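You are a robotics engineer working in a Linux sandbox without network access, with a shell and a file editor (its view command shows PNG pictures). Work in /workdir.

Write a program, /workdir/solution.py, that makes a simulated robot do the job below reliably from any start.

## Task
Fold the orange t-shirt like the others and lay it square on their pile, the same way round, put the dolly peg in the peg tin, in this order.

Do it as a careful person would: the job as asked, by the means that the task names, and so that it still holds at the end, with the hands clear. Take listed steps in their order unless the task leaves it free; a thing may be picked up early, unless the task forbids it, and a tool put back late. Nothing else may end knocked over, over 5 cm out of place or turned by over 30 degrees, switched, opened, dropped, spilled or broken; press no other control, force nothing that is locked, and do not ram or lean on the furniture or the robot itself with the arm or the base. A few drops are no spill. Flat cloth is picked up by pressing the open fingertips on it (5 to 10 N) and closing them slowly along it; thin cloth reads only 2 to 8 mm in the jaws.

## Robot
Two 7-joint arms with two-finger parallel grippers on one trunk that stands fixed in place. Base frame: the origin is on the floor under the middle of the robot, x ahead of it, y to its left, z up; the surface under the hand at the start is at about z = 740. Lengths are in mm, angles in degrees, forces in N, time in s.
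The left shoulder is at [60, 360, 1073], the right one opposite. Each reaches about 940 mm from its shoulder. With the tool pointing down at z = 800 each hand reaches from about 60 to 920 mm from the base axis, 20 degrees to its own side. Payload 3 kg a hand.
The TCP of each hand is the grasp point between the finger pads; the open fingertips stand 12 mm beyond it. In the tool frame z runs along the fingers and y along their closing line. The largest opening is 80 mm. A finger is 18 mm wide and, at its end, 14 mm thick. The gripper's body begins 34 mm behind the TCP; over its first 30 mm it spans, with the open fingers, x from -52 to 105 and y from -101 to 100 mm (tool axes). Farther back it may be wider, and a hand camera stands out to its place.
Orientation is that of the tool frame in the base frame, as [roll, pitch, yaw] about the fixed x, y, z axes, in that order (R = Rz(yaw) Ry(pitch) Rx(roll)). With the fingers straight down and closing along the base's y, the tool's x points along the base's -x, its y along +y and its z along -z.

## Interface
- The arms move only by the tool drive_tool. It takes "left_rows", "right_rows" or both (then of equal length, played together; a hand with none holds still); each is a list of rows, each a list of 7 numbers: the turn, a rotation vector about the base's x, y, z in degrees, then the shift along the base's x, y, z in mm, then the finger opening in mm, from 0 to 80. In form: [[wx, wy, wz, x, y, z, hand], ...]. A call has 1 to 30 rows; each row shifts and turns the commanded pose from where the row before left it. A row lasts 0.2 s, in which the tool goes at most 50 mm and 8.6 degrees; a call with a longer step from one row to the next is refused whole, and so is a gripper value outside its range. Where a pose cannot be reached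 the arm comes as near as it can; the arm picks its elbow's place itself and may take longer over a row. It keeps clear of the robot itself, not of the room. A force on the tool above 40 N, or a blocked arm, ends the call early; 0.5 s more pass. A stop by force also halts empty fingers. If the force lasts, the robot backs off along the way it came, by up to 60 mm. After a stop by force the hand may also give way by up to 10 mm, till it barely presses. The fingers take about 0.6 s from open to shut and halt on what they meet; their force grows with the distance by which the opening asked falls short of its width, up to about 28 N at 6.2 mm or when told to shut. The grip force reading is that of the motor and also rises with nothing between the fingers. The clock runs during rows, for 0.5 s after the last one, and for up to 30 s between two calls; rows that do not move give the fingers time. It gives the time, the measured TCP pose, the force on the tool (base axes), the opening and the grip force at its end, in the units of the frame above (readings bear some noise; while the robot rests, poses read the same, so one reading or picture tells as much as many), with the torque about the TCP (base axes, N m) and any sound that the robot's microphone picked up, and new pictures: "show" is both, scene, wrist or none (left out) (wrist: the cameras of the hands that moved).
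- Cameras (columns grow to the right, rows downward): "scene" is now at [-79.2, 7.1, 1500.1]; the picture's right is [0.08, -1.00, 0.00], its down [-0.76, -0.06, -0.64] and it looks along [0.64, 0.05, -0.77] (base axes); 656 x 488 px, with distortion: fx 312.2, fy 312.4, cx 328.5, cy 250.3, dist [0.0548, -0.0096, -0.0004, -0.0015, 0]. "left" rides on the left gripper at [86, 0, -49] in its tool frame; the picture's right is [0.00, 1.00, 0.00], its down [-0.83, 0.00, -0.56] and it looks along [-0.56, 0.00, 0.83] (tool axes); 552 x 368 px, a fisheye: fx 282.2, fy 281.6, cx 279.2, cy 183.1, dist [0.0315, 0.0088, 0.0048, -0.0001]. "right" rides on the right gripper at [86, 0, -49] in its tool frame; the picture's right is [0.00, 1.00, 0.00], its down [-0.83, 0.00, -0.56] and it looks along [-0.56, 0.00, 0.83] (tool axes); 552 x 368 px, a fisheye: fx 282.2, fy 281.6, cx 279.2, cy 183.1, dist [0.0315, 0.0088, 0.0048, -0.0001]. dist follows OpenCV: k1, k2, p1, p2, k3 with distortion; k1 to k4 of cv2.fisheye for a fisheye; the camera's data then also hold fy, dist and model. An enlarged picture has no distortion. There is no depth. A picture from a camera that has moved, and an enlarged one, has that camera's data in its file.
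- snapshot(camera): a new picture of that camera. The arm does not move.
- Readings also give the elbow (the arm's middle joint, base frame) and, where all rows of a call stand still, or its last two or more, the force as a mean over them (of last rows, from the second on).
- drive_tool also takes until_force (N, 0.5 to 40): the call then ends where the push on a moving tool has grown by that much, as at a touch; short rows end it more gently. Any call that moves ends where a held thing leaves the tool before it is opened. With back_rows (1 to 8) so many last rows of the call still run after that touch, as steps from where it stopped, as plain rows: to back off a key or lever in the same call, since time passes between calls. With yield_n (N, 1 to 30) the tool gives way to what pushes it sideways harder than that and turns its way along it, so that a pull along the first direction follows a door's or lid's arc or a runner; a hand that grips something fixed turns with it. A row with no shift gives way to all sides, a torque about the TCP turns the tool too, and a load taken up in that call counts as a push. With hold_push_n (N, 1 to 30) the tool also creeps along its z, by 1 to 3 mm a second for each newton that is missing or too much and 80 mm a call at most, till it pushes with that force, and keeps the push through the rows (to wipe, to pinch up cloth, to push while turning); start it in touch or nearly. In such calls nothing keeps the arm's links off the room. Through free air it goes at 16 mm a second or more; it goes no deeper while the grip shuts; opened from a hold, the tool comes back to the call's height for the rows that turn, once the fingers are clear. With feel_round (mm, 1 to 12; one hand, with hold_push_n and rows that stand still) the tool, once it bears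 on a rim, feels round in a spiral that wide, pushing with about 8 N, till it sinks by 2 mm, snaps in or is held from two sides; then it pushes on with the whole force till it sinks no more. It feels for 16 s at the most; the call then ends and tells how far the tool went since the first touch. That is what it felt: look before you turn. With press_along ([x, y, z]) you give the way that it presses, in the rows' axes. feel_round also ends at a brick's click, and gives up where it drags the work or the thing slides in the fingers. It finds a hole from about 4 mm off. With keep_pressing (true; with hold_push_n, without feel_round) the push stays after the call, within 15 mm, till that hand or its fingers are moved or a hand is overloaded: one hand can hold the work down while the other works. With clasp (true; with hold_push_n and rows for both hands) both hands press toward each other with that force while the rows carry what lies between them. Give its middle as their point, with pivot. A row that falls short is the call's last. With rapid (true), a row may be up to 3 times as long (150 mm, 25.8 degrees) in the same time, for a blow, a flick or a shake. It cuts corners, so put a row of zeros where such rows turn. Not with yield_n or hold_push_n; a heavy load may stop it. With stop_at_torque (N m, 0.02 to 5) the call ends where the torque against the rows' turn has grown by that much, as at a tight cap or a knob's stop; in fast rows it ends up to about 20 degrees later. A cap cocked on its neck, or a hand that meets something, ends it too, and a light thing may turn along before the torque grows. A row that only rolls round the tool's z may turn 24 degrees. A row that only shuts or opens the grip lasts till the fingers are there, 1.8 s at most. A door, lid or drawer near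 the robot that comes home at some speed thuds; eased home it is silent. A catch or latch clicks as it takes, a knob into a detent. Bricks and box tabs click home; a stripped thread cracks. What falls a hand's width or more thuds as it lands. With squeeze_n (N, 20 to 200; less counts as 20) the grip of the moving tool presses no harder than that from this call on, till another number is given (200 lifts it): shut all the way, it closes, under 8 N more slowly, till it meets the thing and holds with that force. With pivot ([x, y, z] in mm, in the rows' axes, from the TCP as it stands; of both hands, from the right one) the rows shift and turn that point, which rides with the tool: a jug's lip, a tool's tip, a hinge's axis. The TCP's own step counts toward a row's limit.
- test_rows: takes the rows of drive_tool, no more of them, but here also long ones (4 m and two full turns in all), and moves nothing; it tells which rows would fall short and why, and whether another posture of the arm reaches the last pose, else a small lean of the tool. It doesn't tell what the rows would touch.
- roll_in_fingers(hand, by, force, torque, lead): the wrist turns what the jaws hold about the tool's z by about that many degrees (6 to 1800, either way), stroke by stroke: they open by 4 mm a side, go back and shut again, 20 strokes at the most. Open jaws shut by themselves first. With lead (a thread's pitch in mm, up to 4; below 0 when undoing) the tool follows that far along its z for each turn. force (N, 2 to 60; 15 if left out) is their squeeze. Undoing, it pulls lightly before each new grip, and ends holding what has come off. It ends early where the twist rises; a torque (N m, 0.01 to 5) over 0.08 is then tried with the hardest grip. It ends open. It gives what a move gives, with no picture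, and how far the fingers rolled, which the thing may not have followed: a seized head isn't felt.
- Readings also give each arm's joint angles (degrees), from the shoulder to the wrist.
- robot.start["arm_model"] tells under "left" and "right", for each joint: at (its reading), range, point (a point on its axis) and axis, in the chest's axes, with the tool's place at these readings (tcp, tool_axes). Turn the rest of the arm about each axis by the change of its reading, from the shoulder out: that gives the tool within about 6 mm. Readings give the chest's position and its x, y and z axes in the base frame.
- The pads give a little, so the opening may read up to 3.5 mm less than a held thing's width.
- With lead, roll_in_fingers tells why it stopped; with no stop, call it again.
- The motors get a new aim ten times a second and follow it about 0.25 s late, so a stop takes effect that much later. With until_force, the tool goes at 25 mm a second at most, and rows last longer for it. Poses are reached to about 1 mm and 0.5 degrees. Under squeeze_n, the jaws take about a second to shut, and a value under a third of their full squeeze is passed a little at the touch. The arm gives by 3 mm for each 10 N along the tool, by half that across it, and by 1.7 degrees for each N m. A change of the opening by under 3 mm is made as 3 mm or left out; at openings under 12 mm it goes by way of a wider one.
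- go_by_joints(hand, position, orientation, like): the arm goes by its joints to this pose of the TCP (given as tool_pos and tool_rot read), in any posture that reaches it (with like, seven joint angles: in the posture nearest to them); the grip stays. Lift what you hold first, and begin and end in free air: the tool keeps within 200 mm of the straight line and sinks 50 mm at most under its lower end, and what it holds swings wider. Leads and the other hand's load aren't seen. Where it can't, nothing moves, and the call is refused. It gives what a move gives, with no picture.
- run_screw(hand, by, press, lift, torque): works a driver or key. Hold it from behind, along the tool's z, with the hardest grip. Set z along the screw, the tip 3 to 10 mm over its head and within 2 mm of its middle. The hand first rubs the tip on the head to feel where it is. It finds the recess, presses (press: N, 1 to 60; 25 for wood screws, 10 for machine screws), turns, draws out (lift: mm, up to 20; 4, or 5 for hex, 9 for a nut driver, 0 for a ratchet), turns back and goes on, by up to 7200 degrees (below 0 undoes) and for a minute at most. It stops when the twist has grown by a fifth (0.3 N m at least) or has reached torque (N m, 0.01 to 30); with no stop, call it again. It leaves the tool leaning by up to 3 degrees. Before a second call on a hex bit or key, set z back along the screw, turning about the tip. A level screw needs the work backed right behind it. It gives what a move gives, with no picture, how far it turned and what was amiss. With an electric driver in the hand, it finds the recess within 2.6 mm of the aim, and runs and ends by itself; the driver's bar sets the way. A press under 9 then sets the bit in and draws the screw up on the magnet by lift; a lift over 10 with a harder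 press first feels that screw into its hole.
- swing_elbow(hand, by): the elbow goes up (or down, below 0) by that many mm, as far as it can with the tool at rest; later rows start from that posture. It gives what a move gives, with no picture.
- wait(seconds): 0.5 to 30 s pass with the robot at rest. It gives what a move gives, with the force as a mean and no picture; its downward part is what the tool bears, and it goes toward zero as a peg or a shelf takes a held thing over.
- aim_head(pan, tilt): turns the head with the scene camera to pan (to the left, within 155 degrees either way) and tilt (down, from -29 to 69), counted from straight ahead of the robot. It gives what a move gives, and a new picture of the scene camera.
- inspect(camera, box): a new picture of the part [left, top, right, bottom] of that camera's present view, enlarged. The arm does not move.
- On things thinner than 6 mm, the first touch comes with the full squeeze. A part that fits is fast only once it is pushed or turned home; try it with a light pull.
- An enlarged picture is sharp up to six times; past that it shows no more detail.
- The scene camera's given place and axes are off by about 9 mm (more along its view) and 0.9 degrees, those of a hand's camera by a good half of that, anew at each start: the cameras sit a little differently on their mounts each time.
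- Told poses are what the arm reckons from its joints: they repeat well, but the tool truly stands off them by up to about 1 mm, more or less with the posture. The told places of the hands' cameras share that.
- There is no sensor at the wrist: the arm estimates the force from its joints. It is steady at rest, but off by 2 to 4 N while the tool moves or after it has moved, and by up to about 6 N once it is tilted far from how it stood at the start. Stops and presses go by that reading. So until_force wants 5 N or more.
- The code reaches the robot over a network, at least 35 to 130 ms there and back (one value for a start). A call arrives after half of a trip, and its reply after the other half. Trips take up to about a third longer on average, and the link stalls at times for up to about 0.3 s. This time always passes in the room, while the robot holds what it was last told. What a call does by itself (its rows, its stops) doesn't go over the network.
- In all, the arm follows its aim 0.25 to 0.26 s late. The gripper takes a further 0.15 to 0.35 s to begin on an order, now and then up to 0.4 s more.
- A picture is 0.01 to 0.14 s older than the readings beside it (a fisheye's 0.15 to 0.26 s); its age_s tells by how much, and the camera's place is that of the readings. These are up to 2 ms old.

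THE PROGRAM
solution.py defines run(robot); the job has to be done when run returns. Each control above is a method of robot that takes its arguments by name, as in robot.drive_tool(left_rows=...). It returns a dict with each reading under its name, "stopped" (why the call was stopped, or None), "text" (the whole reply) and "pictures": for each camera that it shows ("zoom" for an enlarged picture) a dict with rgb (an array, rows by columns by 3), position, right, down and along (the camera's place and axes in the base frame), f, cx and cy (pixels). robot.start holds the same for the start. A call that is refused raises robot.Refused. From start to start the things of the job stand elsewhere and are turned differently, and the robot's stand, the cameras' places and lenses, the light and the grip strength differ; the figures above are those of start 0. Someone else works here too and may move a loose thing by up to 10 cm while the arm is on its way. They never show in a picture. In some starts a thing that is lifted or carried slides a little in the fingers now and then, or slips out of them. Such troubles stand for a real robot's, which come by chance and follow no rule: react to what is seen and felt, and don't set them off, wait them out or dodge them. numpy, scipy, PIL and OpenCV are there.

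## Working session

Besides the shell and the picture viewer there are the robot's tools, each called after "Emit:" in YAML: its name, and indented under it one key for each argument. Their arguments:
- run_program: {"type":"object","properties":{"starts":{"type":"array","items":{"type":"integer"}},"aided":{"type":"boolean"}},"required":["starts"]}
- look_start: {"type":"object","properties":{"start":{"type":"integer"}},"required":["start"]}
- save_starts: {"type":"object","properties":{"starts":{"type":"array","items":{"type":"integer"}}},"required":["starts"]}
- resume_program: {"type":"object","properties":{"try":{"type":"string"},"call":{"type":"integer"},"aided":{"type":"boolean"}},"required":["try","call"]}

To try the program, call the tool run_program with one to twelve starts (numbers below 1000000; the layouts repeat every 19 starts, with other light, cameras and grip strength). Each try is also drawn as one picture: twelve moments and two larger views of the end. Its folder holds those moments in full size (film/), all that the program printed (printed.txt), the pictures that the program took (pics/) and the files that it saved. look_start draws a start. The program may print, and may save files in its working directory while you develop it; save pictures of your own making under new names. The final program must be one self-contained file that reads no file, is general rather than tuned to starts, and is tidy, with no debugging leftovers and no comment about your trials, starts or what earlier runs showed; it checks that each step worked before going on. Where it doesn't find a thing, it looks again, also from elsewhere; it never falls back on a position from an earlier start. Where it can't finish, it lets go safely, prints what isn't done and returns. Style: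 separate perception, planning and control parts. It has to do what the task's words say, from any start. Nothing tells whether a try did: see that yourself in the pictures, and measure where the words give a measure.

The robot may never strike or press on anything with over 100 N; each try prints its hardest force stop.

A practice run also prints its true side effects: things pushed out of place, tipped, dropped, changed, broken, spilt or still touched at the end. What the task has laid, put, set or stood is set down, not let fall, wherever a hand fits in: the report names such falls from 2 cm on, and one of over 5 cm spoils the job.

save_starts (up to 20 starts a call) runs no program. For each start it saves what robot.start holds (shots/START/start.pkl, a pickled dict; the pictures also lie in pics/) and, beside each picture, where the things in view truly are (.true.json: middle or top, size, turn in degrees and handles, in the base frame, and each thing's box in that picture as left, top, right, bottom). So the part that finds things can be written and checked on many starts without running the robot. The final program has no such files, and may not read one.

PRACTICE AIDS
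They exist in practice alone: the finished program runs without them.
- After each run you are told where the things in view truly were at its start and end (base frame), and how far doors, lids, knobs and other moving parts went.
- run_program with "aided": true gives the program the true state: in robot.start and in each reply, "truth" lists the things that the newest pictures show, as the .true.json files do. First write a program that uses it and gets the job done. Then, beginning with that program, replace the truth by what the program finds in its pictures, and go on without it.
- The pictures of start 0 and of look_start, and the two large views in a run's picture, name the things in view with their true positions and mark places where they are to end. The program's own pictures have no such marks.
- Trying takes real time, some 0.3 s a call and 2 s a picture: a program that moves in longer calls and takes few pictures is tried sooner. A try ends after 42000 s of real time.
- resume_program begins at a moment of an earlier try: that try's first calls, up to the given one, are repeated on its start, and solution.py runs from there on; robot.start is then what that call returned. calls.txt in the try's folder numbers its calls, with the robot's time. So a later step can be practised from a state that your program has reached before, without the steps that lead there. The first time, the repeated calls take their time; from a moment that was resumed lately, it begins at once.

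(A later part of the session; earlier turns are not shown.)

```bash
cd /workdir && cat src/c1_plan.py src/c2_fold.py
```

```text
# ======================================================================================
# Planning
# ======================================================================================

SHOULDER = {hand: np.array([60.0, 360.0 * side, 1073.0]) for hand, side in SIDE.items()}
UPPER_ARM, FOREARM, WRIST_BACK, WRIST_ASIDE = 326.6, 392.8, 207.0, 88.0
LEAST_STRETCH, MOST_STRETCH, ARM_RADIUS = 245.0, 703.0, 52.0
YAW_RANGE = 145.0
THING_HEIGHT, MOST_OVERREACH = 55.0, 35.0
HOP_Z, TRAVEL_Z = TABLE + 90.0, TABLE + 290.0
PARKING = {hand: make_pose((300.0, 600.0 * side), TABLE + 320, -45.0 * side) for hand, side in SIDE.items()}
# The underside of the gripper's body and of its camera, in the tool frame.
UNDERSIDE = np.array([(x, y, -34.0) for x in (-34, 34) for y in range(-100, 101, 25)]
                     + [(x, y, -34.0) for x in (-52, 70, 105) for y in (-24, 24)])

Pinch = namedtuple('Pinch', 'pose slide width cost')


def cheapest(options):
    """Of tuples that begin with a cost, the rest of the one that costs least."""
    return min(options, key=lambda option: option[0])[1:]


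def yaw_middle(hand, point):
    """The yaw at which the wrist's last joint stands in the middle of its range."""
    return heading(point[:2] - SHOULDER[hand][:2]) - 45.0 * SIDE[hand]


def within_wrist(hand, point, yaw):
    middle = yaw_middle(hand, point)
    return middle + wrap(yaw - middle)


def wrist_of(hand, pose):
    """The middle of the wrist, and the direction of its hinge toward the other arm."""
    along = tool_axes(pose)[:, 2]
    flange = pose[:3] - WRIST_BACK * along
    hinge = np.cross(along, flange - SHOULDER[hand])
    hinge /= length(hinge)
    return flange - WRIST_ASIDE * np.cross(hinge, along), hinge * SIDE[hand]


def stretch_of(hand, pose):
    return length(wrist_of(hand, pose)[0] - SHOULDER[hand])


def in_reach(hand, pose):
    return (LEAST_STRETCH <= stretch_of(hand, pose) <= MOST_STRETCH
            and abs(pose[3] - yaw_middle(hand, pose)) <= YAW_RANGE)


def eased(hand, pose):
    """The pose turned into the wrist's range, and leaning to or from the shoulder as far as its reach needs."""
    pose = pose.copy()
    middle = yaw_middle(hand, pose)
    pose[3] = np.clip(pose[3], middle - YAW_RANGE + 1, middle + YAW_RANGE - 1)
    step = unit(heading(SHOULDER[hand][:2] - pose[:2])) * (2.0 if stretch_of(hand, pose) > FOREARM else -2.0)
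    while length(pose[4:]) < 54 and not in_reach(hand, pose):
        pose[4:] += step
    return pose


def posture(hand, pose):
    """Roughly the joint angles with which the arm holds a pose with its elbow up, and the place of that elbow."""
    reach = wrist_of(hand, pose)[0] - SHOULDER[hand]
    span, bearing = length(reach), heading(reach)
    at_shoulder, at_elbow = (np.degrees(np.arccos(np.clip((UPPER_ARM ** 2 + a ** 2 - b ** 2) / (2 * UPPER_ARM * a), -1, 1)))
                             for a, b in ((span, FOREARM), (FOREARM, span)))
    slant = heading((reach[2], length(reach[:2]))) - at_shoulder
    upper, elbow = slant - 14.6, 206.8 - at_elbow
    angles = [-SIDE[hand] * bearing, upper, 0.0, elbow, 0.0, 180 - upper - elbow + pose[4:] @ unit(bearing),
              SIDE[hand] * (pose[3] - bearing)]
    up, out = UPPER_ARM * unit(slant)
    return angles, SHOULDER[hand] + (*(out * unit(bearing)), up)


def arm_balls(hand, pose):
    """The middles of a row of balls that covers the forearm and the hand."""
    (wrist, hinge), elbow = wrist_of(hand, pose), posture(hand, pose)[1]
    in_hand = [(0, 0, -240), (0, 0, -140), (0, 55, -70), (0, -55, -70), (60, 0, -70)]
    return np.vstack([np.linspace(elbow, wrist + 80 * hinge, 5), wrist, in_base(pose, in_hand)])


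def gap_between(balls, others):
    return length(balls[:, None] - others).min() - 2 * ARM_RADIUS


def arm_gap(poses):
    return gap_between(*itertools.starmap(arm_balls, poses.items()))


def parted(poses, gap, lean=0.0, shift=0.0):
    """Both hands' poses, leaning or shifted apart in steps of that size till the arms keep a gap."""
    away = unit(heading(poses['left'] - poses['right']))
    for count in range(9):
        step = count * make_pose(shift * away, 0.0, 0.0, lean * away)
        apart = {hand: eased(hand, poses[hand] + side * step) for hand, side in SIDE.items()}
        if arm_gap(apart) > gap:
            break
    return apart


def plan_going_on(ways, poses):
    """The rest of the ways from where a move fell short, with the hands leaning apart up to their last poses."""
    lean = make_pose((0, 0), 0, 0, 6 * unit(heading(poses['left'] - poses['right'])))
    passed = np.argmin(sum(length((way - poses[hand])[:, :3]) for hand, way in ways.items()))
    return {hand: [pose + SIDE[hand] * lean for pose in (poses[hand], *way[passed + 1:-1])] + way[-1:]
            for hand, way in ways.items()}


def in_base(pose, points):
    return pose[:3] + np.asarray(points) @ tool_axes(pose).T


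def is_clear(pose, width, table, headroom=14.0):
    """Whether the hand keeps off the table with its body, and off what stands on and behind it altogether."""
    body = in_base(pose, UNDERSIDE)
    points = np.vstack([body, in_base(pose, [(x, side * (width / 2 + 14), 10) for x in (-9, 9) for side in (-1, 1)])])
    return body[:, 2].min() > TABLE + headroom and table.overreach(body) < MOST_OVERREACH and all(
        np.all(table.clearance(points[points[:, 2] < top, :2], tall) > 14)
        for top, tall in ((TIN_RIM + 8, False), (TABLE + THING_HEIGHT, True)))


def plan_letting_go(hand, pose, table):
    """The pose brought within reach, drawn back and raised till the hand's body is off the cloth and other things."""
    pose = eased(hand, pose)
    pose[0] -= max(table.overreach(in_base(pose, UNDERSIDE)) + 15 - MOST_OVERREACH, 0)
    while pose[2] < HOP_Z and not is_clear(eased(hand, pose), 28.0, table, headroom=38.0):
        pose = at_height(pose, pose[2] + 3)
    return eased(hand, pose)


def camera_pose(point, height, yaw, lean=24.0):
    """The pose that holds the hand's camera over a point; at this lean it looks straight down past the fingers."""
    pose = make_pose(point, TABLE + height, yaw, lean * unit(yaw))
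    pose[:3] -= tool_axes(pose) @ CAMERA
    return pose


def plan_look(hand, point, height, yaw_now):
    """A pose from which the hand's camera sees a point from above, or from as near there as it gets."""
    easy = SHOULDER[hand][:2] + (450.0, 0.0)
    for share in np.linspace(0, 1, 21):
        for yaw in sorted(range(-270, 271, 15), key=lambda yaw: abs(yaw - yaw_now)):
            pose = camera_pose(point + share * (easy - point), height, yaw)
            if in_reach(hand, pose):
                return pose
    raise Setback('there is no pose to look from')


def picture_box(pose, point, radius):
    """The part of the hand camera's picture that shows a circle on the table."""
    circle = np.column_stack([point + radius * unit(np.arange(0, 360, 15)).T, np.full(24, TABLE)])
    rays = ((circle - pose[:3]) @ tool_axes(pose) - CAMERA) @ CAMERA_AXES.T
    across = length(rays[:, :2])[:, None]
    pixels = PICTURE_SIZE / 2 + FOCAL_LENGTH * rays[:, :2] / across * np.arctan2(across, rays[:, 2:])
    pixels = np.clip(pixels, 0, PICTURE_SIZE - 1)
    return [int(value) for value in (*pixels.min(0), *pixels.max(0))]


def make_pinch(hand, spot, closing, flip, lean, width=40.0, tilt=1.5):
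    """A pinch of an edge: the inner finger stays on the cloth at the spot, the outer one scoops the edge up to it.

    The tilt lowers the outer finger, but not onto the table, where it would jam as it slides.
    """
    slide = (width / 2 - 4) * unit(closing)
    pose = make_pose(spot - width / 2 * unit(closing), TABLE + 12, within_wrist(hand, spot, closing + flip),
                     lean * unit(closing + 90) - tilt * unit(closing))
    return Pinch(pose, slide, width, 0.0)


def possible_pinches(hand, edge, depth, table, yaw_wanted, swivel, **style):
    """The pinches of an edge that are within reach and clear of other things, the handiest first."""
    spot = edge.point + depth * unit(edge.inward)
    options = []
    for turn, flip, lean in itertools.product(range(-swivel, swivel + 1, 15), (-90, 90), range(-30, 31, 3)):
        pinch = make_pinch(hand, spot, edge.inward + turn, flip, lean, **style)
        twist = 0.05 * abs(pinch.pose[3] - yaw_wanted) + 0.1 * abs(pinch.pose[3] - yaw_middle(hand, spot))
        options.append(pinch._replace(cost=abs(turn) + 1.5 * abs(lean) + twist))
    for pinch in sorted(options, key=lambda pinch: pinch.cost):
        ends = pinch.pose, pinch.pose + np.r_[pinch.slide, np.zeros(4)]
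        if all(in_reach(hand, pose) and is_clear(pose, pinch.width, table, headroom=9.0) for pose in ends):
            yield pinch


def plan_pinch(hand, edge, depth, table, yaw_wanted, swivel):
    return next(possible_pinches(hand, edge, depth, table, yaw_wanted, swivel), None)


def plan_two_pinches(edges, table, swivel, **style):
    """Ever deeper pinches of two edges by the left and the right hand, with the cameras turned outward."""
    outward = {hand: wrap(heading(edges[0].point - edges[1].point) - 90) - 90 * side for hand, side in SIDE.items()}
    plans = []
    for depth in (26, 34, 42):
        lefts, rights = ([pinch for pinch in possible_pinches(hand, edge, depth, table, outward[hand], swivel, **style)
                          if abs(pinch.pose[3] - outward[hand]) < 90] for hand, edge in zip(HANDS, edges))
        balls = [arm_balls('right', right.pose) for right in rights]
        options = []
        for left in lefts:
            own = arm_balls('left', left.pose)
            options += [(left.cost + right.cost + 2 * max(38 - gap, 0), left, right)
                        for right, others in zip(rights, balls) if (gap := gap_between(own, others)) > 14]
        if not options:
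            break
        plans.append(dict(zip(HANDS, cheapest(options))))
    return plans


def plan_lane(table):
    """Where to spread the shirt: the frame's origin is at the collar and its x runs to the hem."""
    def along_lane(shape):
        points = np.concatenate([np.linspace(a, b, 5) for a, b in zip(shape, np.roll(shape, -1, 0))])
        return points * (-1, 1) + (SHIRT_LENGTH, 0)

    def lack(have, want):
        return np.maximum(want - have, 0) ** 2

    origins = Grid((220, -650), (620, 450), 10.0).points.reshape(-1, 1, 2)
    best = []
    for angle in range(-30, 31, 3):
        trunk, whole = (origins + turned(along_lane(shape), angle) for shape in (TRUNK, SHIRT))
        cost = 20 * lack(table.inset(trunk).min(1), 25) + lack(table.clearance(trunk).min(1), 80)
        cost += lack(table.clearance(whole).min(1), 40) + 2.5 * angle ** 2
        for hand, side in SIDE.items():
            near, far = (length(origins[:, 0] + turned((along, 75 * side), angle) - SHOULDER[hand][:2])
                         for along in (20, SHIRT_LENGTH))
            cost += 10 * lack(near, 330) + 0.1 * lack(740, far) + 2 * lack(830, far)
        best.append((cost.min(), origins[np.argmin(cost), 0], float(angle)))
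    return Frame(*cheapest(best))


def away_from(place):
    return lambda point: -length(point - place)


def near_cuffs(right, left):
    """Which tip to hang the shirt from: with the wearer's left cuff in the right hand, its back comes to lie on top."""
    return lambda point: 3 * min(length(point - left), length(point - right) + 80)


def plan_drawing_out(lane, yaw):
    """The right hand's first and last poses for drawing the hanging shirt out, its end within the left hand's reach."""
    less = np.clip(length(lane.to_table((200, 0)) - SHOULDER['left'][:2]) - 720, 0, 100)
    return (make_pose(lane.to_table((250, 180 + less / 3)), TABLE + 550, yaw),
            make_pose(lane.to_table((150, less - 320)), TABLE + 230, yaw))


class Pair(namedtuple('Pair', 'lane yaws span')):
    """Both hands abreast of the lane."""

    def at(self, along, z, aside=0.0):
        """The hands' poses, leaning apart where the arms would meet."""
        return parted({hand: make_pose(self.lane.to_table((along, aside + side * self.span / 2)), z, self.yaws[hand])
                       for hand, side in SIDE.items()}, 15.0, lean=3.0)


def plan_laying_away(pair, table):
    """The hands' first and last poses for laying the hanging shirt down away from the robot."""
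    def cost(place):
        ends = pair.lane.to_table(np.add(place, [(0, pair.span / 2), (0, -pair.span / 2)]))
        reach = length(pair.lane.to_table(np.add(place, (-235, 0))) - SHOULDER['left'][:2])
        return (0.2 * length(np.subtract(place, (385, 0))) + 0.5 * max(reach - 820, 0)
                + max(table.overreach(ends) + 80, 0) - min(table.clearance(ends).min(), 50))

    if pair.span < 400:
        return pair.at(-20, TABLE + 450), pair.at(415, TABLE + 32)
    along, aside = min(itertools.product(range(345, 416, 10), range(-40, 81, 10)), key=cost)
    return pair.at(along - 365, TABLE + 350, aside), pair.at(along, TABLE + 32, aside)


def plan_laying_toward(pair):
    """The hands' first and last poses for laying the hanging shirt down toward the robot."""
    for along in range(540, 400, -10):
        first = pair.at(along, TABLE + 425)
        if all(in_reach(hand, first[hand]) for hand in HANDS):
            break
    return first, pair.at(45, TABLE + 26)


def plan_drawing(first, last, count=6):
    """A way that lays hanging cloth down behind the hand: level at first, then ever steeper."""
    shares = np.linspace(0, 1, count + 1)
    return [at_height(first + share * (last - first), first[2] + share ** 1.25 * (last[2] - first[2]))
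            for share in shares]


Flap = namedtuple('Flap', 'edge target arch')
FLAP_DEPTH = 24.0


def sleeve_end(points, beyond):
    """Where the sleeve reaches out farthest, in points along and out from the shirt's middle."""
    along, out = points.T
    return points[np.argmax(out - 2 * np.maximum(np.abs(along - 112) - 20, 0) - 1e3 * (out < beyond))]


def plan_flap(outline, frame, side, half_width, flat):
    """What is to be turned onto the shirt's back next on one side: the hem's corner, the sleeve or nothing.

    Flat is the outline, in the shirt's frame, from before any of it was turned over.
    """
    points = frame.from_table(outline) * (1, side)
    along, out = points.T
    hem = along[np.abs(out) < 60].max(initial=0)
    if out[along > hem - 70].max(initial=0) > half_width + 20:
        corner = points[np.argmax(along + out)]
        tip = points[np.argmax(out - 5 * np.abs(along - corner[0] + 22))]
        place, reach, crease = hem - 22, HEM[1], half_width - 4
    elif out[along < 200].max(initial=0) > half_width + 30:
        tip = sleeve_end(points, half_width + 28)
        place, reach = sleeve_end(flat * (1, side), half_width + 28)
        place, reach, crease = place - 15, min(reach, tip[1] + 35), half_width - 3
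    else:
        return None
    swing = reach - FLAP_DEPTH - crease
    target = frame.to_table((place, side * (crease - swing)))
    return Flap(Edge(frame.to_table(tip * (1, side)), frame.angle - 90 * side), target, 0.65 * swing)


def plan_arch(first, last, arch, count=7):
    """A way over half an ellipse."""
    return [first + (last - first) * (1 - cos) / 2 + (0, 0, arch * sin, 0, 0, 0)
            for cos, sin in unit(np.linspace(0, 180, count + 1)[1:]).T]


def plan_flap_hand(flap, depth, table, yaws):
    """The hand that turns a flap over most easily, its pinch and the pose at which it lets go."""
    options = []
    for hand in HANDS:
        pinch = plan_pinch(hand, flap.edge, depth, table, yaws[hand], swivel=60)
        if pinch:
            inward = unit(flap.edge.inward)
            swivel = wrap(heading(pinch.slide) - flap.edge.inward)
            target = flap.target - (depth - FLAP_DEPTH) * inward
            wanted = make_pose(target, TABLE + 38, pinch.pose[3] - swivel, 10 * inward)
            last = plan_letting_go(hand, wanted, table)
            options.append((pinch.cost + 1.5 * length(last - wanted), hand, pinch, last))
    if not options:
        raise Setback('no hand gets at the side of the shirt')
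    return cheapest(options)


def shoulder_edges(strip):
    """The edges beside the collar of a shirt whose sides are folded in, the left one first."""
    along, across = strip.frame.from_table(strip.outline).T
    edges = []
    for side in (1, -1):
        y = side * (reach_out(strip.outline, strip.frame, along.min() + 40, side) - 20)
        edges.append(Edge(strip.frame.to_table((along[np.abs(across - y) < 3].min(), y)), strip.frame.angle))
    return sorted(edges, key=lambda edge: -edge.point[1])


def plan_halving(strip, poses, table, pull=60.0, beyond=30.0):
    """The hands' ways: they pull the shirt toward its collar, then carry the shoulders over to just beyond the hem."""
    frame = strip.frame
    places = {hand: frame.from_table(pose[:2]) for hand, pose in poses.items()}
    hem_middle = np.mean([side * reach_out(strip.outline, frame, strip.size[0] / 2 - 30, side) for side in (1, -1)])
    aside = hem_middle - np.mean(list(places.values()), 0)[1]
    ways = {hand: [] for hand in HANDS}
    for share, z in ((0, 45), (0.07, 85), (0.25, 140), (0.51, 180), (0.77, 140), (0.96, 75), (1, 38)):
        level = {hand: make_pose(frame.to_table((x - pull + share * (beyond - 2 * x), y + share * aside)),
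                                 TABLE + z, poses[hand][3]) for hand, (x, y) in places.items()}
        for hand, pose in parted(level, 40.0 - 22.0 * share, lean=3.0).items():
            ways[hand].append(plan_letting_go(hand, pose, table))
    return ways


def plan_drawing_up(first, shirt, pile, side):
    """The way on which a hand lifts the folded shirt's edge over the pile and draws the rest up after it."""
    end = pile.to_table(shirt.from_table(first[:2]) - (0, 13 * side))
    yaw, way = first[3] + wrap(pile.angle - shirt.angle), length(first[:2] - end)
    return [make_pose(end + (first[:2] - end) * left / way, PILE_TOP + z, yaw)
            for left, z in ((way + 10, 28), (way - 5, 84), (125, 84), (90, 55), (12, 55), (0, 30))]


def plan_squaring(shirt, before, pile):
    """Where to press on the corners at the fold, and how to push them, to give the shirt the shape it had before."""
    pushes = []
    for diagonal in unit(pile.angle + np.array([225, 135])).T:
        want, have = (outline[np.argsort(outline @ diagonal)[-15:]].mean(0)
                      for outline in (pile.to_table(before.frame.from_table(before.outline)), shirt.outline))
        if length(want - have) > 10:
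            pushes.append((have - 36 * diagonal, want - have + 5 * unit(heading(want - have))))
    return pushes


def plan_peg_grips(hand, peg, floor, table):
    """The poses in which a hand can hold a peg that lies on a floor, by how the peg then sits in the fingers."""
    grips = {}
    for flip, pitch, roll in itertools.product((0, 180), range(-30, 31, 6), (-18, 18, -12, 12, -6, 6, 0)):
        lean = pitch * unit(peg.angle) + roll * unit(peg.angle + 90)
        z = floor + 13.5 + 0.4 * abs(roll) + 0.08 * abs(pitch)
        pose = make_pose(peg.origin, z, within_wrist(hand, peg.origin, peg.angle + flip), lean)
        pose[:2] += (z - floor - PEG_WIDTH / 2) * np.radians(lean)
        if in_reach(hand, pose) and (table is None or is_clear(pose, PEG_OPENING, table)):
            twist = abs(pose[3] - yaw_middle(hand, pose))
            grips[flip, pitch] = abs(pitch) / 2 + 2 * abs(roll) + 0.03 * twist, pose
    return grips


def plan_peg_move(peg, tin, table):
    """A hand and its poses to take the peg and to set it down: in the tin, or else where the other hand gets at it."""
    def moves(hand, places, floor, obstacles):
        takes = plan_peg_grips(hand, peg, TABLE, table)
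        for extra, place in places:
            for sit, (cost, pose) in plan_peg_grips(hand, place, floor, obstacles).items():
                if sit in takes:
                    yield extra + cost + takes[sit][0], hand, takes[sit][1], pose

    in_tin = [(abs(turn), Frame(tin.origin, tin.angle + flip + turn)) for flip in (0, 180) for turn in (-15, 0, 15)]
    options = [move for hand in HANDS for move in moves(hand, in_tin, TIN_FLOOR, None)]
    if not options:
        points = Grid((350, -400), (800, 400), 20.0).points.reshape(-1, 2)
        reach = np.max([length(points - SHOULDER[hand][:2]) for hand in HANDS], 0)
        cost = 3 * np.maximum(150 - table.room(points), 0) + np.maximum(reach - 720, 0)
        spot = points[np.argmin(cost + 0.1 * length(points - peg.origin))]
        between = [(0.1 * abs(wrap(angle - peg.angle)), Frame(spot, angle)) for angle in range(0, 360, 30)]
        if length(spot - peg.origin) > 40:
            options = [move for hand in HANDS for move in moves(hand, between, TABLE, table)]
    if not options:
        raise Setback('no hand gets at both the peg and its tin')
    return cheapest(options)


def plan_peg_way(first, last, table):
    """A low way from over one pose to over another, rising only over what is taller than the tin."""
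    way = []
    for pose in np.linspace(first, last, 14):
        ends = pose[:2] + np.outer((-1, 0, 1), PEG_LENGTH / 2 * unit(pose[3]))
        blocked = table.clearance(ends, tall=True).min() < 15
        way.append(at_height(pose, pose[2] + (THING_HEIGHT + 10 if blocked else 38)))
    return way
```

```bash
cd /workdir && cat src/d1_arms.py src/e1_unfold.py
```

```text
# ======================================================================================
# Control
# ======================================================================================

class Arms:
    """Moves the hands through poses and works their fingers."""

    def __init__(self, robot):
        self.robot, self.reading = robot, robot.start
        self.jaws = dict.fromkeys(HANDS, OPEN)

    def pose(self, hand):
        point = np.array(self.reading[hand + '_tool_pos'], float)
        axes = Rotation.from_euler('xyz', self.reading[hand + '_tool_rot'], degrees=True).as_matrix()
        up = -axes[:, 2]
        pose = make_pose(point, point[2], 0.0, unit(heading(up)) * heading((up[2], length(up[:2]))))
        pose[3] = within_wrist(hand, point, -heading(tool_axes(pose).T @ axes[:, 0]))
        return pose

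    def opening(self, hand):
        return self.reading[hand + '_opening']

    def holds(self, hand):
        return self.jaws[hand] == 0 and self.opening(hand) > 0.6

    def drive(self, steps, **options):
        """Play each hand's steps (turn, shift and opening); a stop that was not asked for is a setback."""
        for first in range(0, len(next(iter(steps.values()))), 30):
            rows = {hand + '_rows': np.array(steps[hand][first:first + 30], float).tolist() for hand in steps}
            try:
                self.reading = self.robot.drive_tool(**rows, **options)
            except self.robot.Refused as refusal:
                raise Setback(f'a move was refused: {refusal}') from refusal
            if self.reading['stopped']:
                if 'until_force' in options:
                    return
                raise Setback(self.reading['stopped'])

    def follow(self, ways, step=45.0, rest=0, **options):
        """Move the hands together, each through its list of poses."""
        now = {hand: self.pose(hand) for hand in ways}
        steps = {hand: [] for hand in ways}
        for goals in zip(*ways.values()):
            changes = {hand: goal - now[hand] for hand, goal in zip(ways, goals)}
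            count = 1 + int(max(max(length(d[:3]) / step, length(d[3:]) / 7.0) for d in changes.values()))
            for hand, _ in itertools.product(ways, range(count)):
                then = now[hand] + changes[hand] / count
                turn = Rotation.from_matrix(tool_axes(then) @ tool_axes(now[hand]).T).as_rotvec(degrees=True)
                steps[hand].append([*turn, *(then - now[hand])[:3], self.jaws[hand]])
                now[hand] = then
        self.drive({hand: steps[hand] + [[0.0] * 6 + [self.jaws[hand]]] * rest for hand in ways}, **options)

    def are_at(self, goals, tolerance):
        return all(length((self.pose(hand) - goal)[:3]) < tolerance for hand, goal in goals.items())

    def carry(self, ways, **options):
        """Follow the ways to their ends with something in each hand, and see that it is still there."""
        for _ in range(4):
            ways = {hand: [eased(hand, pose) for pose in way] for hand, way in ways.items()}
            self.follow(ways, **options)
            if not all(map(self.holds, ways)):
                raise Setback('what was held has slipped out of the fingers')
            if 'until_force' in options or self.are_at({hand: way[-1] for hand, way in ways.items()}, 15.0):
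                return
            ways = plan_going_on(ways, {hand: self.pose(hand) for hand in HANDS})
        raise Setback('a hand does not get to its place')

    def rise(self, hands, z):
        poses = {hand: eased(hand, at_height(self.pose(hand), z)) for hand in hands if self.pose(hand)[2] < z - 10}
        if len(poses) == 2:
            poses = parted(poses, 70.0, shift=10.0)
        if poses:
            self.follow({hand: [pose] for hand, pose in poses.items()})

    def swing(self, hand, pose):
        """Take a hand through free air by its joints, which also brings its elbow back up."""
        angles = Rotation.from_matrix(tool_axes(pose)).as_euler('xyz', degrees=True)
        try:
            self.reading = self.robot.go_by_joints(hand=hand, position=pose[:3].tolist(), orientation=angles.tolist(),
                                                   like=[float(angle) for angle in posture(hand, pose)[0]])
        except self.robot.Refused:
            self.follow({hand: [eased(hand, between) for between in np.linspace(self.pose(hand), pose, 6)]})
        if self.reading['stopped']:
            raise Setback(self.reading['stopped'])

    def travel(self, goals, **options):
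        """Bring empty hands to poses, over all that stands on the table; an idle hand makes way."""
        places = {hand: PARKING[hand] for hand in HANDS if not self.holds(hand)}
        places.update(goals)
        above = {hand: eased(hand, at_height(pose, max(pose[2], TRAVEL_Z))) for hand, pose in places.items()
                 if length(at_height(pose - self.pose(hand), 0)) > 60}
        if len(above) == 2:
            above = parted(above, 70.0, shift=10.0)
        self.rise(above, TRAVEL_Z)
        self.rise(places, HOP_Z)
        for hand in sorted(above, key=lambda hand: -arm_gap({hand: above[hand], OTHER[hand]: self.pose(OTHER[hand])})):
            self.swing(hand, above[hand])
        if goals:
            self.follow({hand: [eased(hand, at_height(goal, max(goal[2], z))) for z in (HOP_Z, min(goal[2] + 18, HOP_Z), 0)]
                         for hand, goal in goals.items()}, **options)
        for _ in range(3):
            if self.are_at(goals, 12.0):
                return
            self.follow({hand: [goal] for hand, goal in goals.items()}, **options)
        raise Setback('a hand does not get to its place')

    def pinch(self, pinches, thickness=0.0):
        """Press the open fingers on the cloth and shut them along it."""
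        self.jaws.update({hand: pinch.width for hand, pinch in pinches.items()})
        self.travel({hand: at_height(pinch.pose, pinch.pose[2] + 6 + thickness) for hand, pinch in pinches.items()})
        self.jaws.update(dict.fromkeys(pinches, 0.0))
        self.drive({hand: [[0.0] * 6 + [pinch.width]] * int(4 + thickness / 3)
                    + [[0, 0, 0, *pinch.slide / 5, 0, pinch.width * left / 5] for left in (4, 3, 2, 1, 0)]
                    + [[0.0] * 7] for hand, pinch in pinches.items()}, hold_push_n=7)
        if max(map(self.opening, pinches)) > 4:
            self.drive({hand: [[0.0] * 7] * 2 for hand in pinches}, hold_push_n=7)

    def pinch_both(self, plans, thickness=0.0):
        """Try pairs of pinches till both hands hold the cloth."""
        for pinches in plans:
            self.pinch({hand: pinch for hand, pinch in pinches.items() if not self.holds(hand)}, thickness=thickness)
            if all(map(self.holds, HANDS)):
                return
        raise Setback('the shirt could not be pinched with both hands')

    def release(self, directions, width=28.0):
        """Open the fingers a little and draw them off the cloth, each hand in its direction."""
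        self.jaws.update(dict.fromkeys(directions, width))
        self.drive({hand: [[0.0] * 6 + [width]] for hand in directions})
        self.follow({hand: [eased(hand, self.pose(hand) + make_pose(on * unit(direction), up, 0.0))
                            for on, up in ((12, 4), (24, 24), (24, 68))] for hand, direction in directions.items()})


class Eyes:
    """Takes pictures with the hands' cameras."""

    # Camera places from which the two hands survey the table: x, y to the hand's side, height, yaw, lean.
    SURVEY = ((330, 280, 400, 40, 0), (430, 300, 480, 0, 24), (500, 500, 520, 90, 24),
              (640, 420, 420, 130, 12), (600, 290, 580, 175, 24))

    def __init__(self, arms):
        self.arms = arms
        self.mounts, self.table_tints = {}, {}

    def survey(self):
        """Look over the whole table from several places; this also tells how the cameras sit."""
        shots = {hand: [] for hand in HANDS}
        self.arms.jaws = dict.fromkeys(HANDS, OPEN)
        for x, y, height, yaw, lean in self.SURVEY:
            self.arms.travel({hand: camera_pose((x, y * side), height, -yaw * side, lean)
                              for hand, side in SIDE.items()}, rest=2, show='wrist')
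            for hand in HANDS:
                shots[hand].append((self.arms.reading['pictures'][hand], self.arms.pose(hand)))
        sights = []
        for hand in HANDS:
            self.mounts[hand] = find_mount(shots[hand])
            views = [View(picture, pose, self.mounts[hand]) for picture, pose in shots[hand]]
            if hand not in self.table_tints:
                self.table_tints[hand] = find_table_tint(views)
            sights += [Sight(view, self.table_tints[hand], TableMap.GRID, TABLE) for view in views]
        return TableMap(sights)

    def look(self, hand, point, radius, z, height=520.0):
        """An enlarged picture of the surroundings of a point, taken from above and laid on the level z."""
        self.arms.jaws[hand] = OPEN
        self.arms.travel({hand: plan_look(hand, point, height, self.arms.pose(hand)[3])})
        return self.glance(hand, point, radius, z)

    def glance(self, hand, point, radius, z):
        """The same from where the hand is."""
        pose, mount = self.arms.pose(hand), self.mounts[hand]
        picture = self.arms.robot.inspect(camera=hand, box=picture_box(pose, point, radius))['pictures']['zoom']
        grid = Grid(point - 1.2 * radius, point + 1.2 * radius, 1.0)
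        return Sight(View(picture, pose, mount), self.table_tints[hand], grid, z)


class Bench:
    """What all steps share: the robot, the map of the table and the lane where there is room to work."""

    def __init__(self, robot):
        self.arms = Arms(robot)
        self.eyes = Eyes(self.arms)
        self.table = self.eyes.survey()
        self.lane = plan_lane(self.table)

    @contextmanager
    def trying(self):
        """After a setback within this block the hands are emptied and the job goes on below it."""
        try:
            yield
        except Setback as setback:
            print(f'Setback: {setback}')
            self.let_go()

    def let_go(self):
        """Set down in the lane whatever the hands hold, and lift them off."""
        arms = self.arms
        poses = {hand: arms.pose(hand) for hand in HANDS if arms.holds(hand)}
        if poses:
            middle = np.mean(list(poses.values()), 0)
            shift = self.lane.to_table((300, 0)) - middle[:2]
            if middle[2] > TABLE + 45:
                with suppress(Setback):
                    arms.travel({})
                with suppress(Setback):
                    arms.carry({hand: [make_pose(pose[:2] + share * shift, z, pose[3], pose[4:])
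                                       for share, z in ((0, max(pose[2], HOP_Z)), (1, HOP_Z), (1, TABLE + 38))]
                                for hand, pose in poses.items()})
            with suppress(Setback):
                arms.release(dict.fromkeys(poses, self.lane.angle), width=50.0)
        arms.jaws = dict.fromkeys(HANDS, 50.0)


class Spreading:
    """Takes the shirt out of its heap and lays it flat and face down along the lane."""

    HOLD_Z = TABLE + 480.0

    def __init__(self, bench):
        self.bench, self.arms, self.eyes, self.table = bench, bench.arms, bench.eyes, bench.table
        self.finder = LieFinder()

    @property
    def lane(self):
        return self.bench.lane

    def open_up(self, heap):
        self.fetch(heap)
        self.hang_by_far_ends(self.look(), away_from(self.lane.to_table((400, 40))))

    def run(self):
        """Gives the spread cloth and its frame, which runs from the collar to the hem."""
        layings = 0
        for turn, allowed in enumerate(np.linspace(0.06, 0.085, 12)):
            with self.bench.trying():
                cloth = self.look()
                lie, misfit = self.finder.fit(cloth, creased=False)
                if misfit < allowed and not cloth.print_shows and abs(wrap(lie.angle + 180 - self.lane.angle)) < 20:
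                    collar = collar_of(cloth, lie)[0].origin
                    return cloth, Frame(collar, heading((lie.x, lie.y) - collar))
                if misfit > 0.06:
                    creased = self.finder.fit(cloth, creased=True)
                    lie, misfit = creased if creased[1] < misfit - 0.015 else (lie, misfit)
                known, layings = misfit < 0.2, layings + 1
                if not (known and layings <= 3 and self.lay_again(cloth, lie)):
                    layings = 0
                    self.hang_by_far_ends(cloth, near_cuffs(*cuffs_of(cloth, lie)) if known and turn % 5 < 4
                                          else away_from(cloth.middle + 600 * unit(90 - 100 * turn)))
        raise Setback('the shirt does not come to lie flat')

    def look(self):
        """The shirt in the lane; if it lies elsewhere it is fetched first."""
        middle = self.lane.to_table((SHIRT_LENGTH / 2, 0))
        for _ in range(3):
            sight = self.eyes.look('right', middle, 330, TABLE + 5)
            self.table.update(sight)
            self.bench.lane = plan_lane(self.table)
            with suppress(Setback):
                cloth = Cloth(sight)
                if length(cloth.middle - middle) < 200:
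                    return cloth
            self.fetch(self.eyes.survey().find_shirt())
        raise Setback('the shirt does not come to lie in the lane')

    def lay_again(self, cloth, lie):
        """Lift the shirt by its shoulders or its hem and lay it on its front, with its collar toward the robot."""
        for holds, away in ((shoulder_holds, False), (hem_holds, True)):
            for left, right in holds(cloth, lie):
                turn = wrap(heading(left.point - right.point) - 90 - self.lane.angle)
                plans = abs(turn) < 110 and plan_two_pinches((left, right), self.table, swivel=45)
                if plans:
                    self.arms.pinch_both(plans)
                    self.lay(away)
                    return True
        return False

    def fetch(self, point):
        """Lift the heap by its top, or flat cloth by a pinch, and draw it out along the lane."""
        hand = 'left' if point[1] + self.lane.to_table((200, 0))[1] > 0 else 'right'
        for attempt in range(4):
            cloth = Cloth(self.eyes.look(hand, point, 200, TABLE + 50, height=400))
            point = cloth.middle if attempt == 0 else cloth.innermost()
            pose = eased(hand, make_pose(point, TABLE + 56, 0.0))
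            floor = PILE_TOP if length(point - self.table.find_pile()) < 115 else TABLE
            if attempt < 2 and floor == TABLE:
                self.arms.jaws[hand] = 40.0
                self.arms.travel({hand: pose})
                self.arms.jaws[hand] = 0.0
                self.arms.follow({hand: [pose]}, rest=1)
            else:
                self.arms.pinch({hand: Pinch(at_height(pose, floor + 12), np.zeros(2), 50.0, 0.0)}, thickness=45)
            if self.arms.holds(hand):
                break
        first, last = (make_pose(self.lane.to_table((along, 40)), TABLE + z, self.lane.angle - 90)
                       for along, z in ((-20, 440), (380, 55)))
        self.arms.carry({hand: [at_height(pose, TABLE + 440), first]}, rest=2)
        self.arms.carry({hand: plan_drawing(first, last)})
        self.arms.release({hand: self.lane.angle}, width=60.0)

    def take_tip(self, hand, cloth, cost):
        for tip in cloth.tips(cost)[:4]:
            for depth in (28, 40):
                pinch = plan_pinch(hand, tip, depth, self.table, self.arms.pose(hand)[3], swivel=90)
                if pinch:
                    self.arms.pinch({hand: pinch}, thickness=2)
                    if self.arms.holds(hand):
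                        return
        raise Setback('no tip of the shirt could be pinched')

    def hang_by_far_ends(self, cloth, cost):
        """Hang the shirt from a tip in the right hand, draw it out, take its other end with the left and lay it."""
        self.take_tip('right', cloth, cost)
        pose = self.arms.pose('right')
        first, last = plan_drawing_out(self.lane, pose[3])
        self.arms.carry({'right': [at_height(pose, TABLE + 200), first]}, rest=3)
        self.arms.carry({'right': plan_drawing(first, last)})
        cloth = Cloth(self.eyes.look('left', self.lane.to_table((220, 90)), 240, TABLE + 8, height=420))
        self.take_tip('left', cloth, away_from(last[:2]))
        self.lay(away=True)

    def stretch(self, along):
        """Lift the shirt with both hands and pull it taut between them; gives the pair of poses at that span."""
        poses = {hand: self.arms.pose(hand) for hand in HANDS}
        across = (poses['left'] - poses['right'])[:2]
        turn = wrap(self.lane.angle + 90 - heading(across))
        pair = Pair(self.lane, {hand: poses[hand][3] + turn for hand in HANDS}, max(length(across) - 15, 190.0))
        lifted, held = pair.at(max(along, 140), TABLE + 270), pair.at(along, self.HOLD_Z)
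        self.arms.carry({hand: [at_height(poses[hand], poses[hand][2] + 70), lifted[hand], held[hand]]
                         for hand in HANDS})
        self.arms.carry({hand: [pose] for hand, pose in pair._replace(span=520).at(along, self.HOLD_Z).items()},
                        step=6, until_force=5)
        return pair._replace(span=length((self.arms.pose('left') - self.arms.pose('right'))[:2]) - 18)

    def lay(self, away):
        """Lay the shirt down with both hands while going away from the robot or toward it."""
        first, last = plan_laying_away(self.stretch(40), self.table) if away else plan_laying_toward(self.stretch(250))
        self.arms.carry({hand: plan_drawing(first[hand], plan_letting_go(hand, last[hand], self.table))
                         for hand in HANDS})
        self.arms.release(dict.fromkeys(HANDS, self.lane.angle + (0 if away else 180)))
```

```bash
cd /workdir && cat src/e2_fold.py; cat dev/t9.py; cat dev/mk.sh; cat /tmp/n.py
```

```text
class Folding:
    """Folds the spread shirt to the size of those on the pile: both sides onto its back, then in half."""

    def __init__(self, bench, pile):
        self.bench, self.arms, self.eyes, self.table = bench, bench.arms, bench.eyes, bench.table
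        self.pile = pile

    def run(self, cloth, frame):
        """Gives the frame of the folded shirt, with x toward its collar."""
        strip = self.fold_sides(cloth, frame)
        if np.any(np.abs(strip.size - (SHIRT_LENGTH, self.pile.size[1])) > 30) or strip.fullness < 0.82:
            raise Setback("the shirt's sides are not folded in straight")
        self.halve(strip)
        return Frame(strip.frame.to_table((strip.size[0] / 3, 0)), strip.frame.angle)

    def fold_sides(self, cloth, frame):
        half_width, flat = self.pile.size[1] / 2, frame.from_table(cloth.outline)
        for side, other_half in ((1, HEM[1] - 4), (-1, half_width - 1)):
            for _ in range(4):
                skew = side * (other_half - reach_out(cloth.outline, frame, 370, -side))
                frame = Frame(frame.origin, frame.angle + heading((370, skew)))
                flap = plan_flap(cloth.outline, frame, side, half_width, flat)
                if not flap:
                    break
                with self.bench.trying():
                    self.turn_over(flap)
                cloth = Cloth(self.eyes.look('right', frame.to_table((SHIRT_LENGTH / 2, 0)), 280, TABLE + 8))
                collar, miss = find_collar(cloth.outline, frame)
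                if miss > 8:
                    raise Setback('the shirt has been dragged out of shape')
                frame = Frame(collar.origin, frame.angle)
        return Slab(cloth.outline, frame.angle)

    def turn_over(self, flap):
        for depth in FLAP_DEPTH + np.array([0, 8, 16]):
            yaws = {hand: self.arms.pose(hand)[3] for hand in HANDS}
            hand, pinch, last = plan_flap_hand(flap, depth, self.table, yaws)
            self.arms.pinch({hand: pinch}, thickness=2)
            if self.arms.holds(hand):
                self.arms.carry({hand: plan_arch(self.arms.pose(hand), last, flap.arch)})
                self.arms.release({hand: flap.edge.inward}, width=25.0)
                return
        raise Setback('a side of the shirt could not be pinched')

    def halve(self, strip):
        """Carry the shoulders over to the hem with both hands."""
        self.arms.pinch_both(plan_two_pinches(shoulder_edges(strip), self.table, swivel=0, tilt=4.0), thickness=3)
        self.arms.carry(plan_halving(strip, {hand: self.arms.pose(hand) for hand in HANDS}, self.table))
        self.arms.release(dict.fromkeys(HANDS, strip.frame.angle), width=25.0)


class Stacking:
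    """Slides the folded shirt beside the pile, draws it up onto the pile by its edge and squares it there."""

    GAP, ALL_LAYERS = 100.0, 5.8

    def __init__(self, bench):
        self.bench, self.arms, self.eyes, self.table = bench, bench.arms, bench.eyes, bench.table
        point = self.table.find_pile()
        self.hand = 'left' if point[1] > 0 else 'right'
        self.pile = self.look_at_pile(point)

    def look_at_pile(self, point):
        sight = self.eyes.look(self.hand, point, 230, PILE_TOP - 4, height=440)
        return Slab(find_blob(sight.green, sight.grid, (25e3, 7e4), 'the pile of shirts')).collar_first()

    def look_at_shirt(self, frame, floor):
        """The folded shirt near a frame: its cloth and its shape."""
        cloth = Cloth(self.eyes.look(self.hand, frame.origin, 200, floor + 14, height=440))
        return cloth, Slab(cloth.outline, frame.angle)

    def judge(self, cloth, shirt, slack):
        faults = faults_of_fold(cloth, shirt, self.pile, slack)
        if faults:
            raise Setback('the shirt is not folded neatly: ' + ', '.join(faults))
        return shirt

    def run(self, frame, slack):
        shirt = self.judge(*self.look_at_shirt(frame, TABLE), 1.0)
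        self.pile = pile = self.look_at_pile(self.pile.frame.origin)
        side = np.sign(pile.frame.from_table(shirt.frame.origin)[1])
        beside = Frame(pile.frame.to_table((0, side * (pile.size[1] + self.GAP))), pile.frame.angle)
        for depth in (44, 54, 62):
            shirt = self.judge(*self.bring_to(beside, shirt), slack)
            if self.draw_up(shirt, side, depth):
                return self.square(shirt)
            shirt = self.look_at_shirt(shirt.frame, TABLE)[1]
        raise Setback('the folded shirt could not be pinched through all its layers')

    def bring_to(self, goal, shirt):
        """Slide the shirt over the table till it lies near a frame; gives how it is last seen."""
        for _ in range(3):
            turn = np.clip(wrap(goal.angle - shirt.frame.angle), -100, 100)
            then = Frame(goal.origin, shirt.frame.angle + turn)
            first, last = (frame.to_table((-12, 0)) for frame in (shirt.frame, then))
            self.push(first, last - first, shirt.frame.angle + 90, turn, TABLE, jaws=OPEN, force=8, step=20)
            cloth, shirt = self.look_at_shirt(then, TABLE)
            off = [*goal.from_table(shirt.frame.origin), wrap(shirt.frame.angle - goal.angle)]
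            if np.all(np.abs(off) < (12, 25, 4)):
                break
        return cloth, shirt

    def square(self, before):
        """Push the corners that lag behind into their places, and see that the shirt lies neatly on the pile."""
        cloth, shirt = self.look_at_shirt(self.pile.frame, PILE_TOP)
        for _ in range(2):
            pushes = plan_squaring(shirt, before, self.pile.frame)
            if not pushes:
                break
            for spot, shift in pushes:
                self.push(spot, shift, heading(shift), 0.0, PILE_TOP, jaws=20.0, force=6, step=8)
            cloth, shirt = self.look_at_shirt(self.pile.frame, PILE_TOP)
        if edge_offset(self.judge(cloth, shirt, 1.0), self.pile) > 24:
            raise Setback('the shirt does not lie square on the pile')

    def push(self, spot, shift, across, turn, floor, jaws, force, step):
        """Press the fingers on the folded shirt, side by side across a direction, and shift and turn them."""
        arms, hand = self.arms, self.hand
        middle = (yaw_middle(hand, spot) + yaw_middle(hand, spot + shift) - turn) / 2
        yaw = middle + wrap(across - middle, 180)
        arms.jaws[hand] = jaws
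        arms.travel({hand: eased(hand, make_pose(spot, floor + 27, yaw))})
        arms.drive({hand: [[0.0] * 6 + [jaws]] * 8}, hold_push_n=force)
        arms.follow({hand: [eased(hand, make_pose(spot + shift, min(arms.pose(hand)[2], floor + 21), yaw + turn))]},
                    step=step, rest=1, hold_push_n=force)

    def draw_up(self, shirt, side, depth):
        """Pinch the side that faces the pile and, if all layers are in the fingers, draw the shirt onto the pile."""
        hand, frame = self.hand, shirt.frame
        spot = frame.to_table((-14, -side * (reach_out(shirt.outline, frame, -14, -side) - depth)))
        closing = frame.angle + 90 * side
        flip = min((-90, 90), key=lambda flip: abs(wrap(closing + flip - yaw_middle(hand, spot))))
        self.arms.pinch({hand: make_pinch(hand, spot, closing, flip, 0, width=depth + 16.0, tilt=7.5)}, thickness=6)
        whole = self.arms.opening(hand) > self.ALL_LAYERS
        if whole:
            self.arms.carry({hand: plan_drawing_up(self.arms.pose(hand), frame, self.pile.frame, side)}, step=30)
        self.arms.release({hand: closing + 180}, width=40.0)
        return whole


class PegPutting:
    """Puts the dolly peg in its tin."""

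    def __init__(self, bench):
        self.bench, self.arms, self.eyes, self.table = bench, bench.arms, bench.eyes, bench.table

    def run(self):
        for attempt in range(4):
            with self.bench.trying():
                if attempt:
                    self.table = self.eyes.survey()
                self.work(self.table.find_peg(), self.table.find_tin())
                return
        raise Setback('the dolly peg is not in its tin')

    def work(self, peg_place, tin_place):
        """Move the peg till it is seen lying in the tin."""
        for _ in range(6):
            tin, peg = self.look_at_tin(tin_place), self.look_at_peg(peg_place)
            if lies_in(peg, tin):
                return
            hand, take, put = plan_peg_move(peg, tin.frame, self.table)
            with self.bench.trying():
                self.take(hand, take)
                self.bring(hand, take, put, tin)
            peg_place, tin_place = self.arms.pose(hand)[:2], tin.frame.origin
        raise Setback('the dolly peg does not come to lie in its tin')

    def look(self, point, z):
        sight = self.eyes.look('left' if point[1] > 0 else 'right', point, 190, z, height=380)
        self.table.update(sight)
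        return sight

    def look_at_tin(self, point):
        sight = self.look(point, TIN_RIM)
        return Slab(find_blob(sight.yellow, sight.grid, (6e3, 4e4), 'the peg tin'))

    def look_at_peg(self, point):
        sight = self.look(point, TABLE + PEG_WIDTH / 2)
        masks = [sight.wood & (sight.greenness < limit) for limit in (0.13, 0.10, 0.08)]
        peg = find_peg(masks, sight.bare | sight.yellow, sight.grid)
        self.table.leave_out(peg.to_table([(-70, -28), (70, -28), (70, 28), (-70, 28)]))
        return peg

    def take(self, hand, pose):
        self.arms.jaws[hand] = PEG_OPENING
        self.arms.travel({hand: at_height(pose, pose[2] + 34)})
        self.arms.follow({hand: [pose]}, step=6, until_force=8)
        self.arms.jaws[hand] = 0.0
        self.arms.drive({hand: [[0.0] * 7]})
        if abs(self.arms.opening(hand) - PEG_WIDTH) > 7:
            self.open_and_rise(hand)
            raise Setback('the fingers have missed the peg')

    def bring(self, hand, first, last, tin):
        """Carry the peg to a pose and set it down; if that is in the tin and the tin has gone, carry it back."""
        self.arms.carry({hand: plan_peg_way(first, last, self.table)})
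        if length(last[:2] - tin.frame.origin) < 30:
            if not is_in_place(tin, self.eyes.glance(hand, tin.frame.origin, 130, TIN_RIM)):
                first, last = last, first
                self.arms.carry({hand: plan_peg_way(first, last, self.table)})
        self.arms.follow({hand: [last]}, step=6, until_force=6)
        self.open_and_rise(hand)

    def open_and_rise(self, hand):
        self.arms.jaws[hand] = PEG_WIDTH + 14
        self.arms.drive({hand: [[0, 0, 0, 0, 0, up, self.arms.jaws[hand]] for up in (0, 0, 20, 45)]})


def put_shirt_on_pile(bench):
    """Spread, fold and stack the shirt; whenever the outcome is not neat, begin again from where it lies."""
    stacking, spreading = Stacking(bench), Spreading(bench)
    with bench.trying():
        spreading.open_up(bench.table.find_shirt())
    for slack in (0.0, 0.2, 0.4, 0.6, 0.8, 1.0, 1.0):
        with bench.trying():
            return stacking.run(Folding(bench, stacking.pile).run(*spreading.run()), slack)
    raise Setback('the orange shirt does not lie neatly folded on the pile')


def run(robot):
    try:
        bench = Bench(robot)
    except Setback as setback:
        print(f'Not done: neither the shirt nor the peg, because {setback}')
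        return
    for step in (put_shirt_on_pile, lambda bench: PegPutting(bench).run()):
        try:
            step(bench)
        except Setback as setback:
            bench.let_go()
            print(f'Not done: {setback}')
            with suppress(Setback):
                bench.table = bench.eyes.survey()
    with suppress(Setback):
        bench.arms.travel({})
def run(robot):
    _run(Spy(robot))
cd /workdir; cat src/*.py dev/hook.py $1 > solution.py; python -m py_compile solution.py; date
exec(open('/workdir/dev/mock.py').read())
import builtins,re
P=builtins.print
def find_neckline(cloth, slab):
    light = np.log(cloth.sight.rgb[..., 0].astype(np.float32) + 6)
    xx, xy, yy = (ndimage.gaussian_filter(light, 1.5, order=order) * (depth_inside(cloth.sight.orange, cloth.grid) > 5) for order in ((0, 2), (1, 1), (2, 0)))
    lows = slab.frame.to_table(Grid((slab.size[0] / 2 - 95, -60), (slab.size[0] / 2 - 30, 61), 2.0).points.reshape(-1, 1, 2))
    fits = []
    for radius in RADII:
        score = 0
        for ray in unit(slab.frame.angle + 180 + np.arange(-SPAN, SPAN+1, 5)).T:
            ridge = np.clip(xx * ray[0] ** 2 + 2 * xy * ray[0] * ray[1] + yy * ray[1] ** 2, -CL/3, CL)
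            score = score + cloth.grid.read(ridge, lows + radius * unit(slab.frame.angle) + np.outer((radius, radius + RIB), ray)).mean(1)
        fits.append((score.max()/CL/(SPAN*2/5+1), *slab.frame.from_table(lows[np.argmax(score), 0]), radius))
    return max(fits)
cases=[]
for d in sorted(os.path.basename(d) for d in glob.glob('/workdir/runs/03[014]_*')):
    n=0;seen=set()
    for l in open(f'/workdir/runs/{d}/log.txt'):
        if l.startswith('LOOK'): n=int(l.split()[1])
        if l.startswith('  SLAB'): ang=float(l.split(']')[1].split()[0])
        if l.startswith('  FOLD [') and n not in seen:
            seen.add(n); cases.append((d,n,ang))
res=[]
for d,n,ang in cases:
    c=Cloth(sight_of(d,n)); PICS.clear(); s=Slab(c.outline,ang); t=[t for t in c.sight.truth if 'orange' in t['name']][0]
    r=[*s.frame.from_table(t['neck'][:2]),s.size[0]/2]
    for RADII,SPAN,CL,RIB in (((35,42,50,60),55,.01,14),((35,42,50,60),55,.01,12),((42,50,),65,.01,13)): r+=find_neckline(c,s)
    res.append(r)
res=np.array(res); np.set_printoptions(precision=2)
for k in range(3):
    e=res[:,5+4*k]-res[:,1]; P(k,np.percentile(abs(e),(50,80,95,100)),'score',np.percentile(res[:,3+4*k],(0,10,50,90)),'depth',np.percentile(res[:,2]-res[:,4+4*k],(0,10,50,90,100)),np.polyfit(res[:,5+4*k],res[:,1],1))
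P(*['%s:%d %d/%d %.2f |'%(c[0][9:],c[1],r[1],r[13],r[11]) for c,r in zip(cases,res) if abs(r[1]-r[13])>10 or abs(r[1])>20])
```

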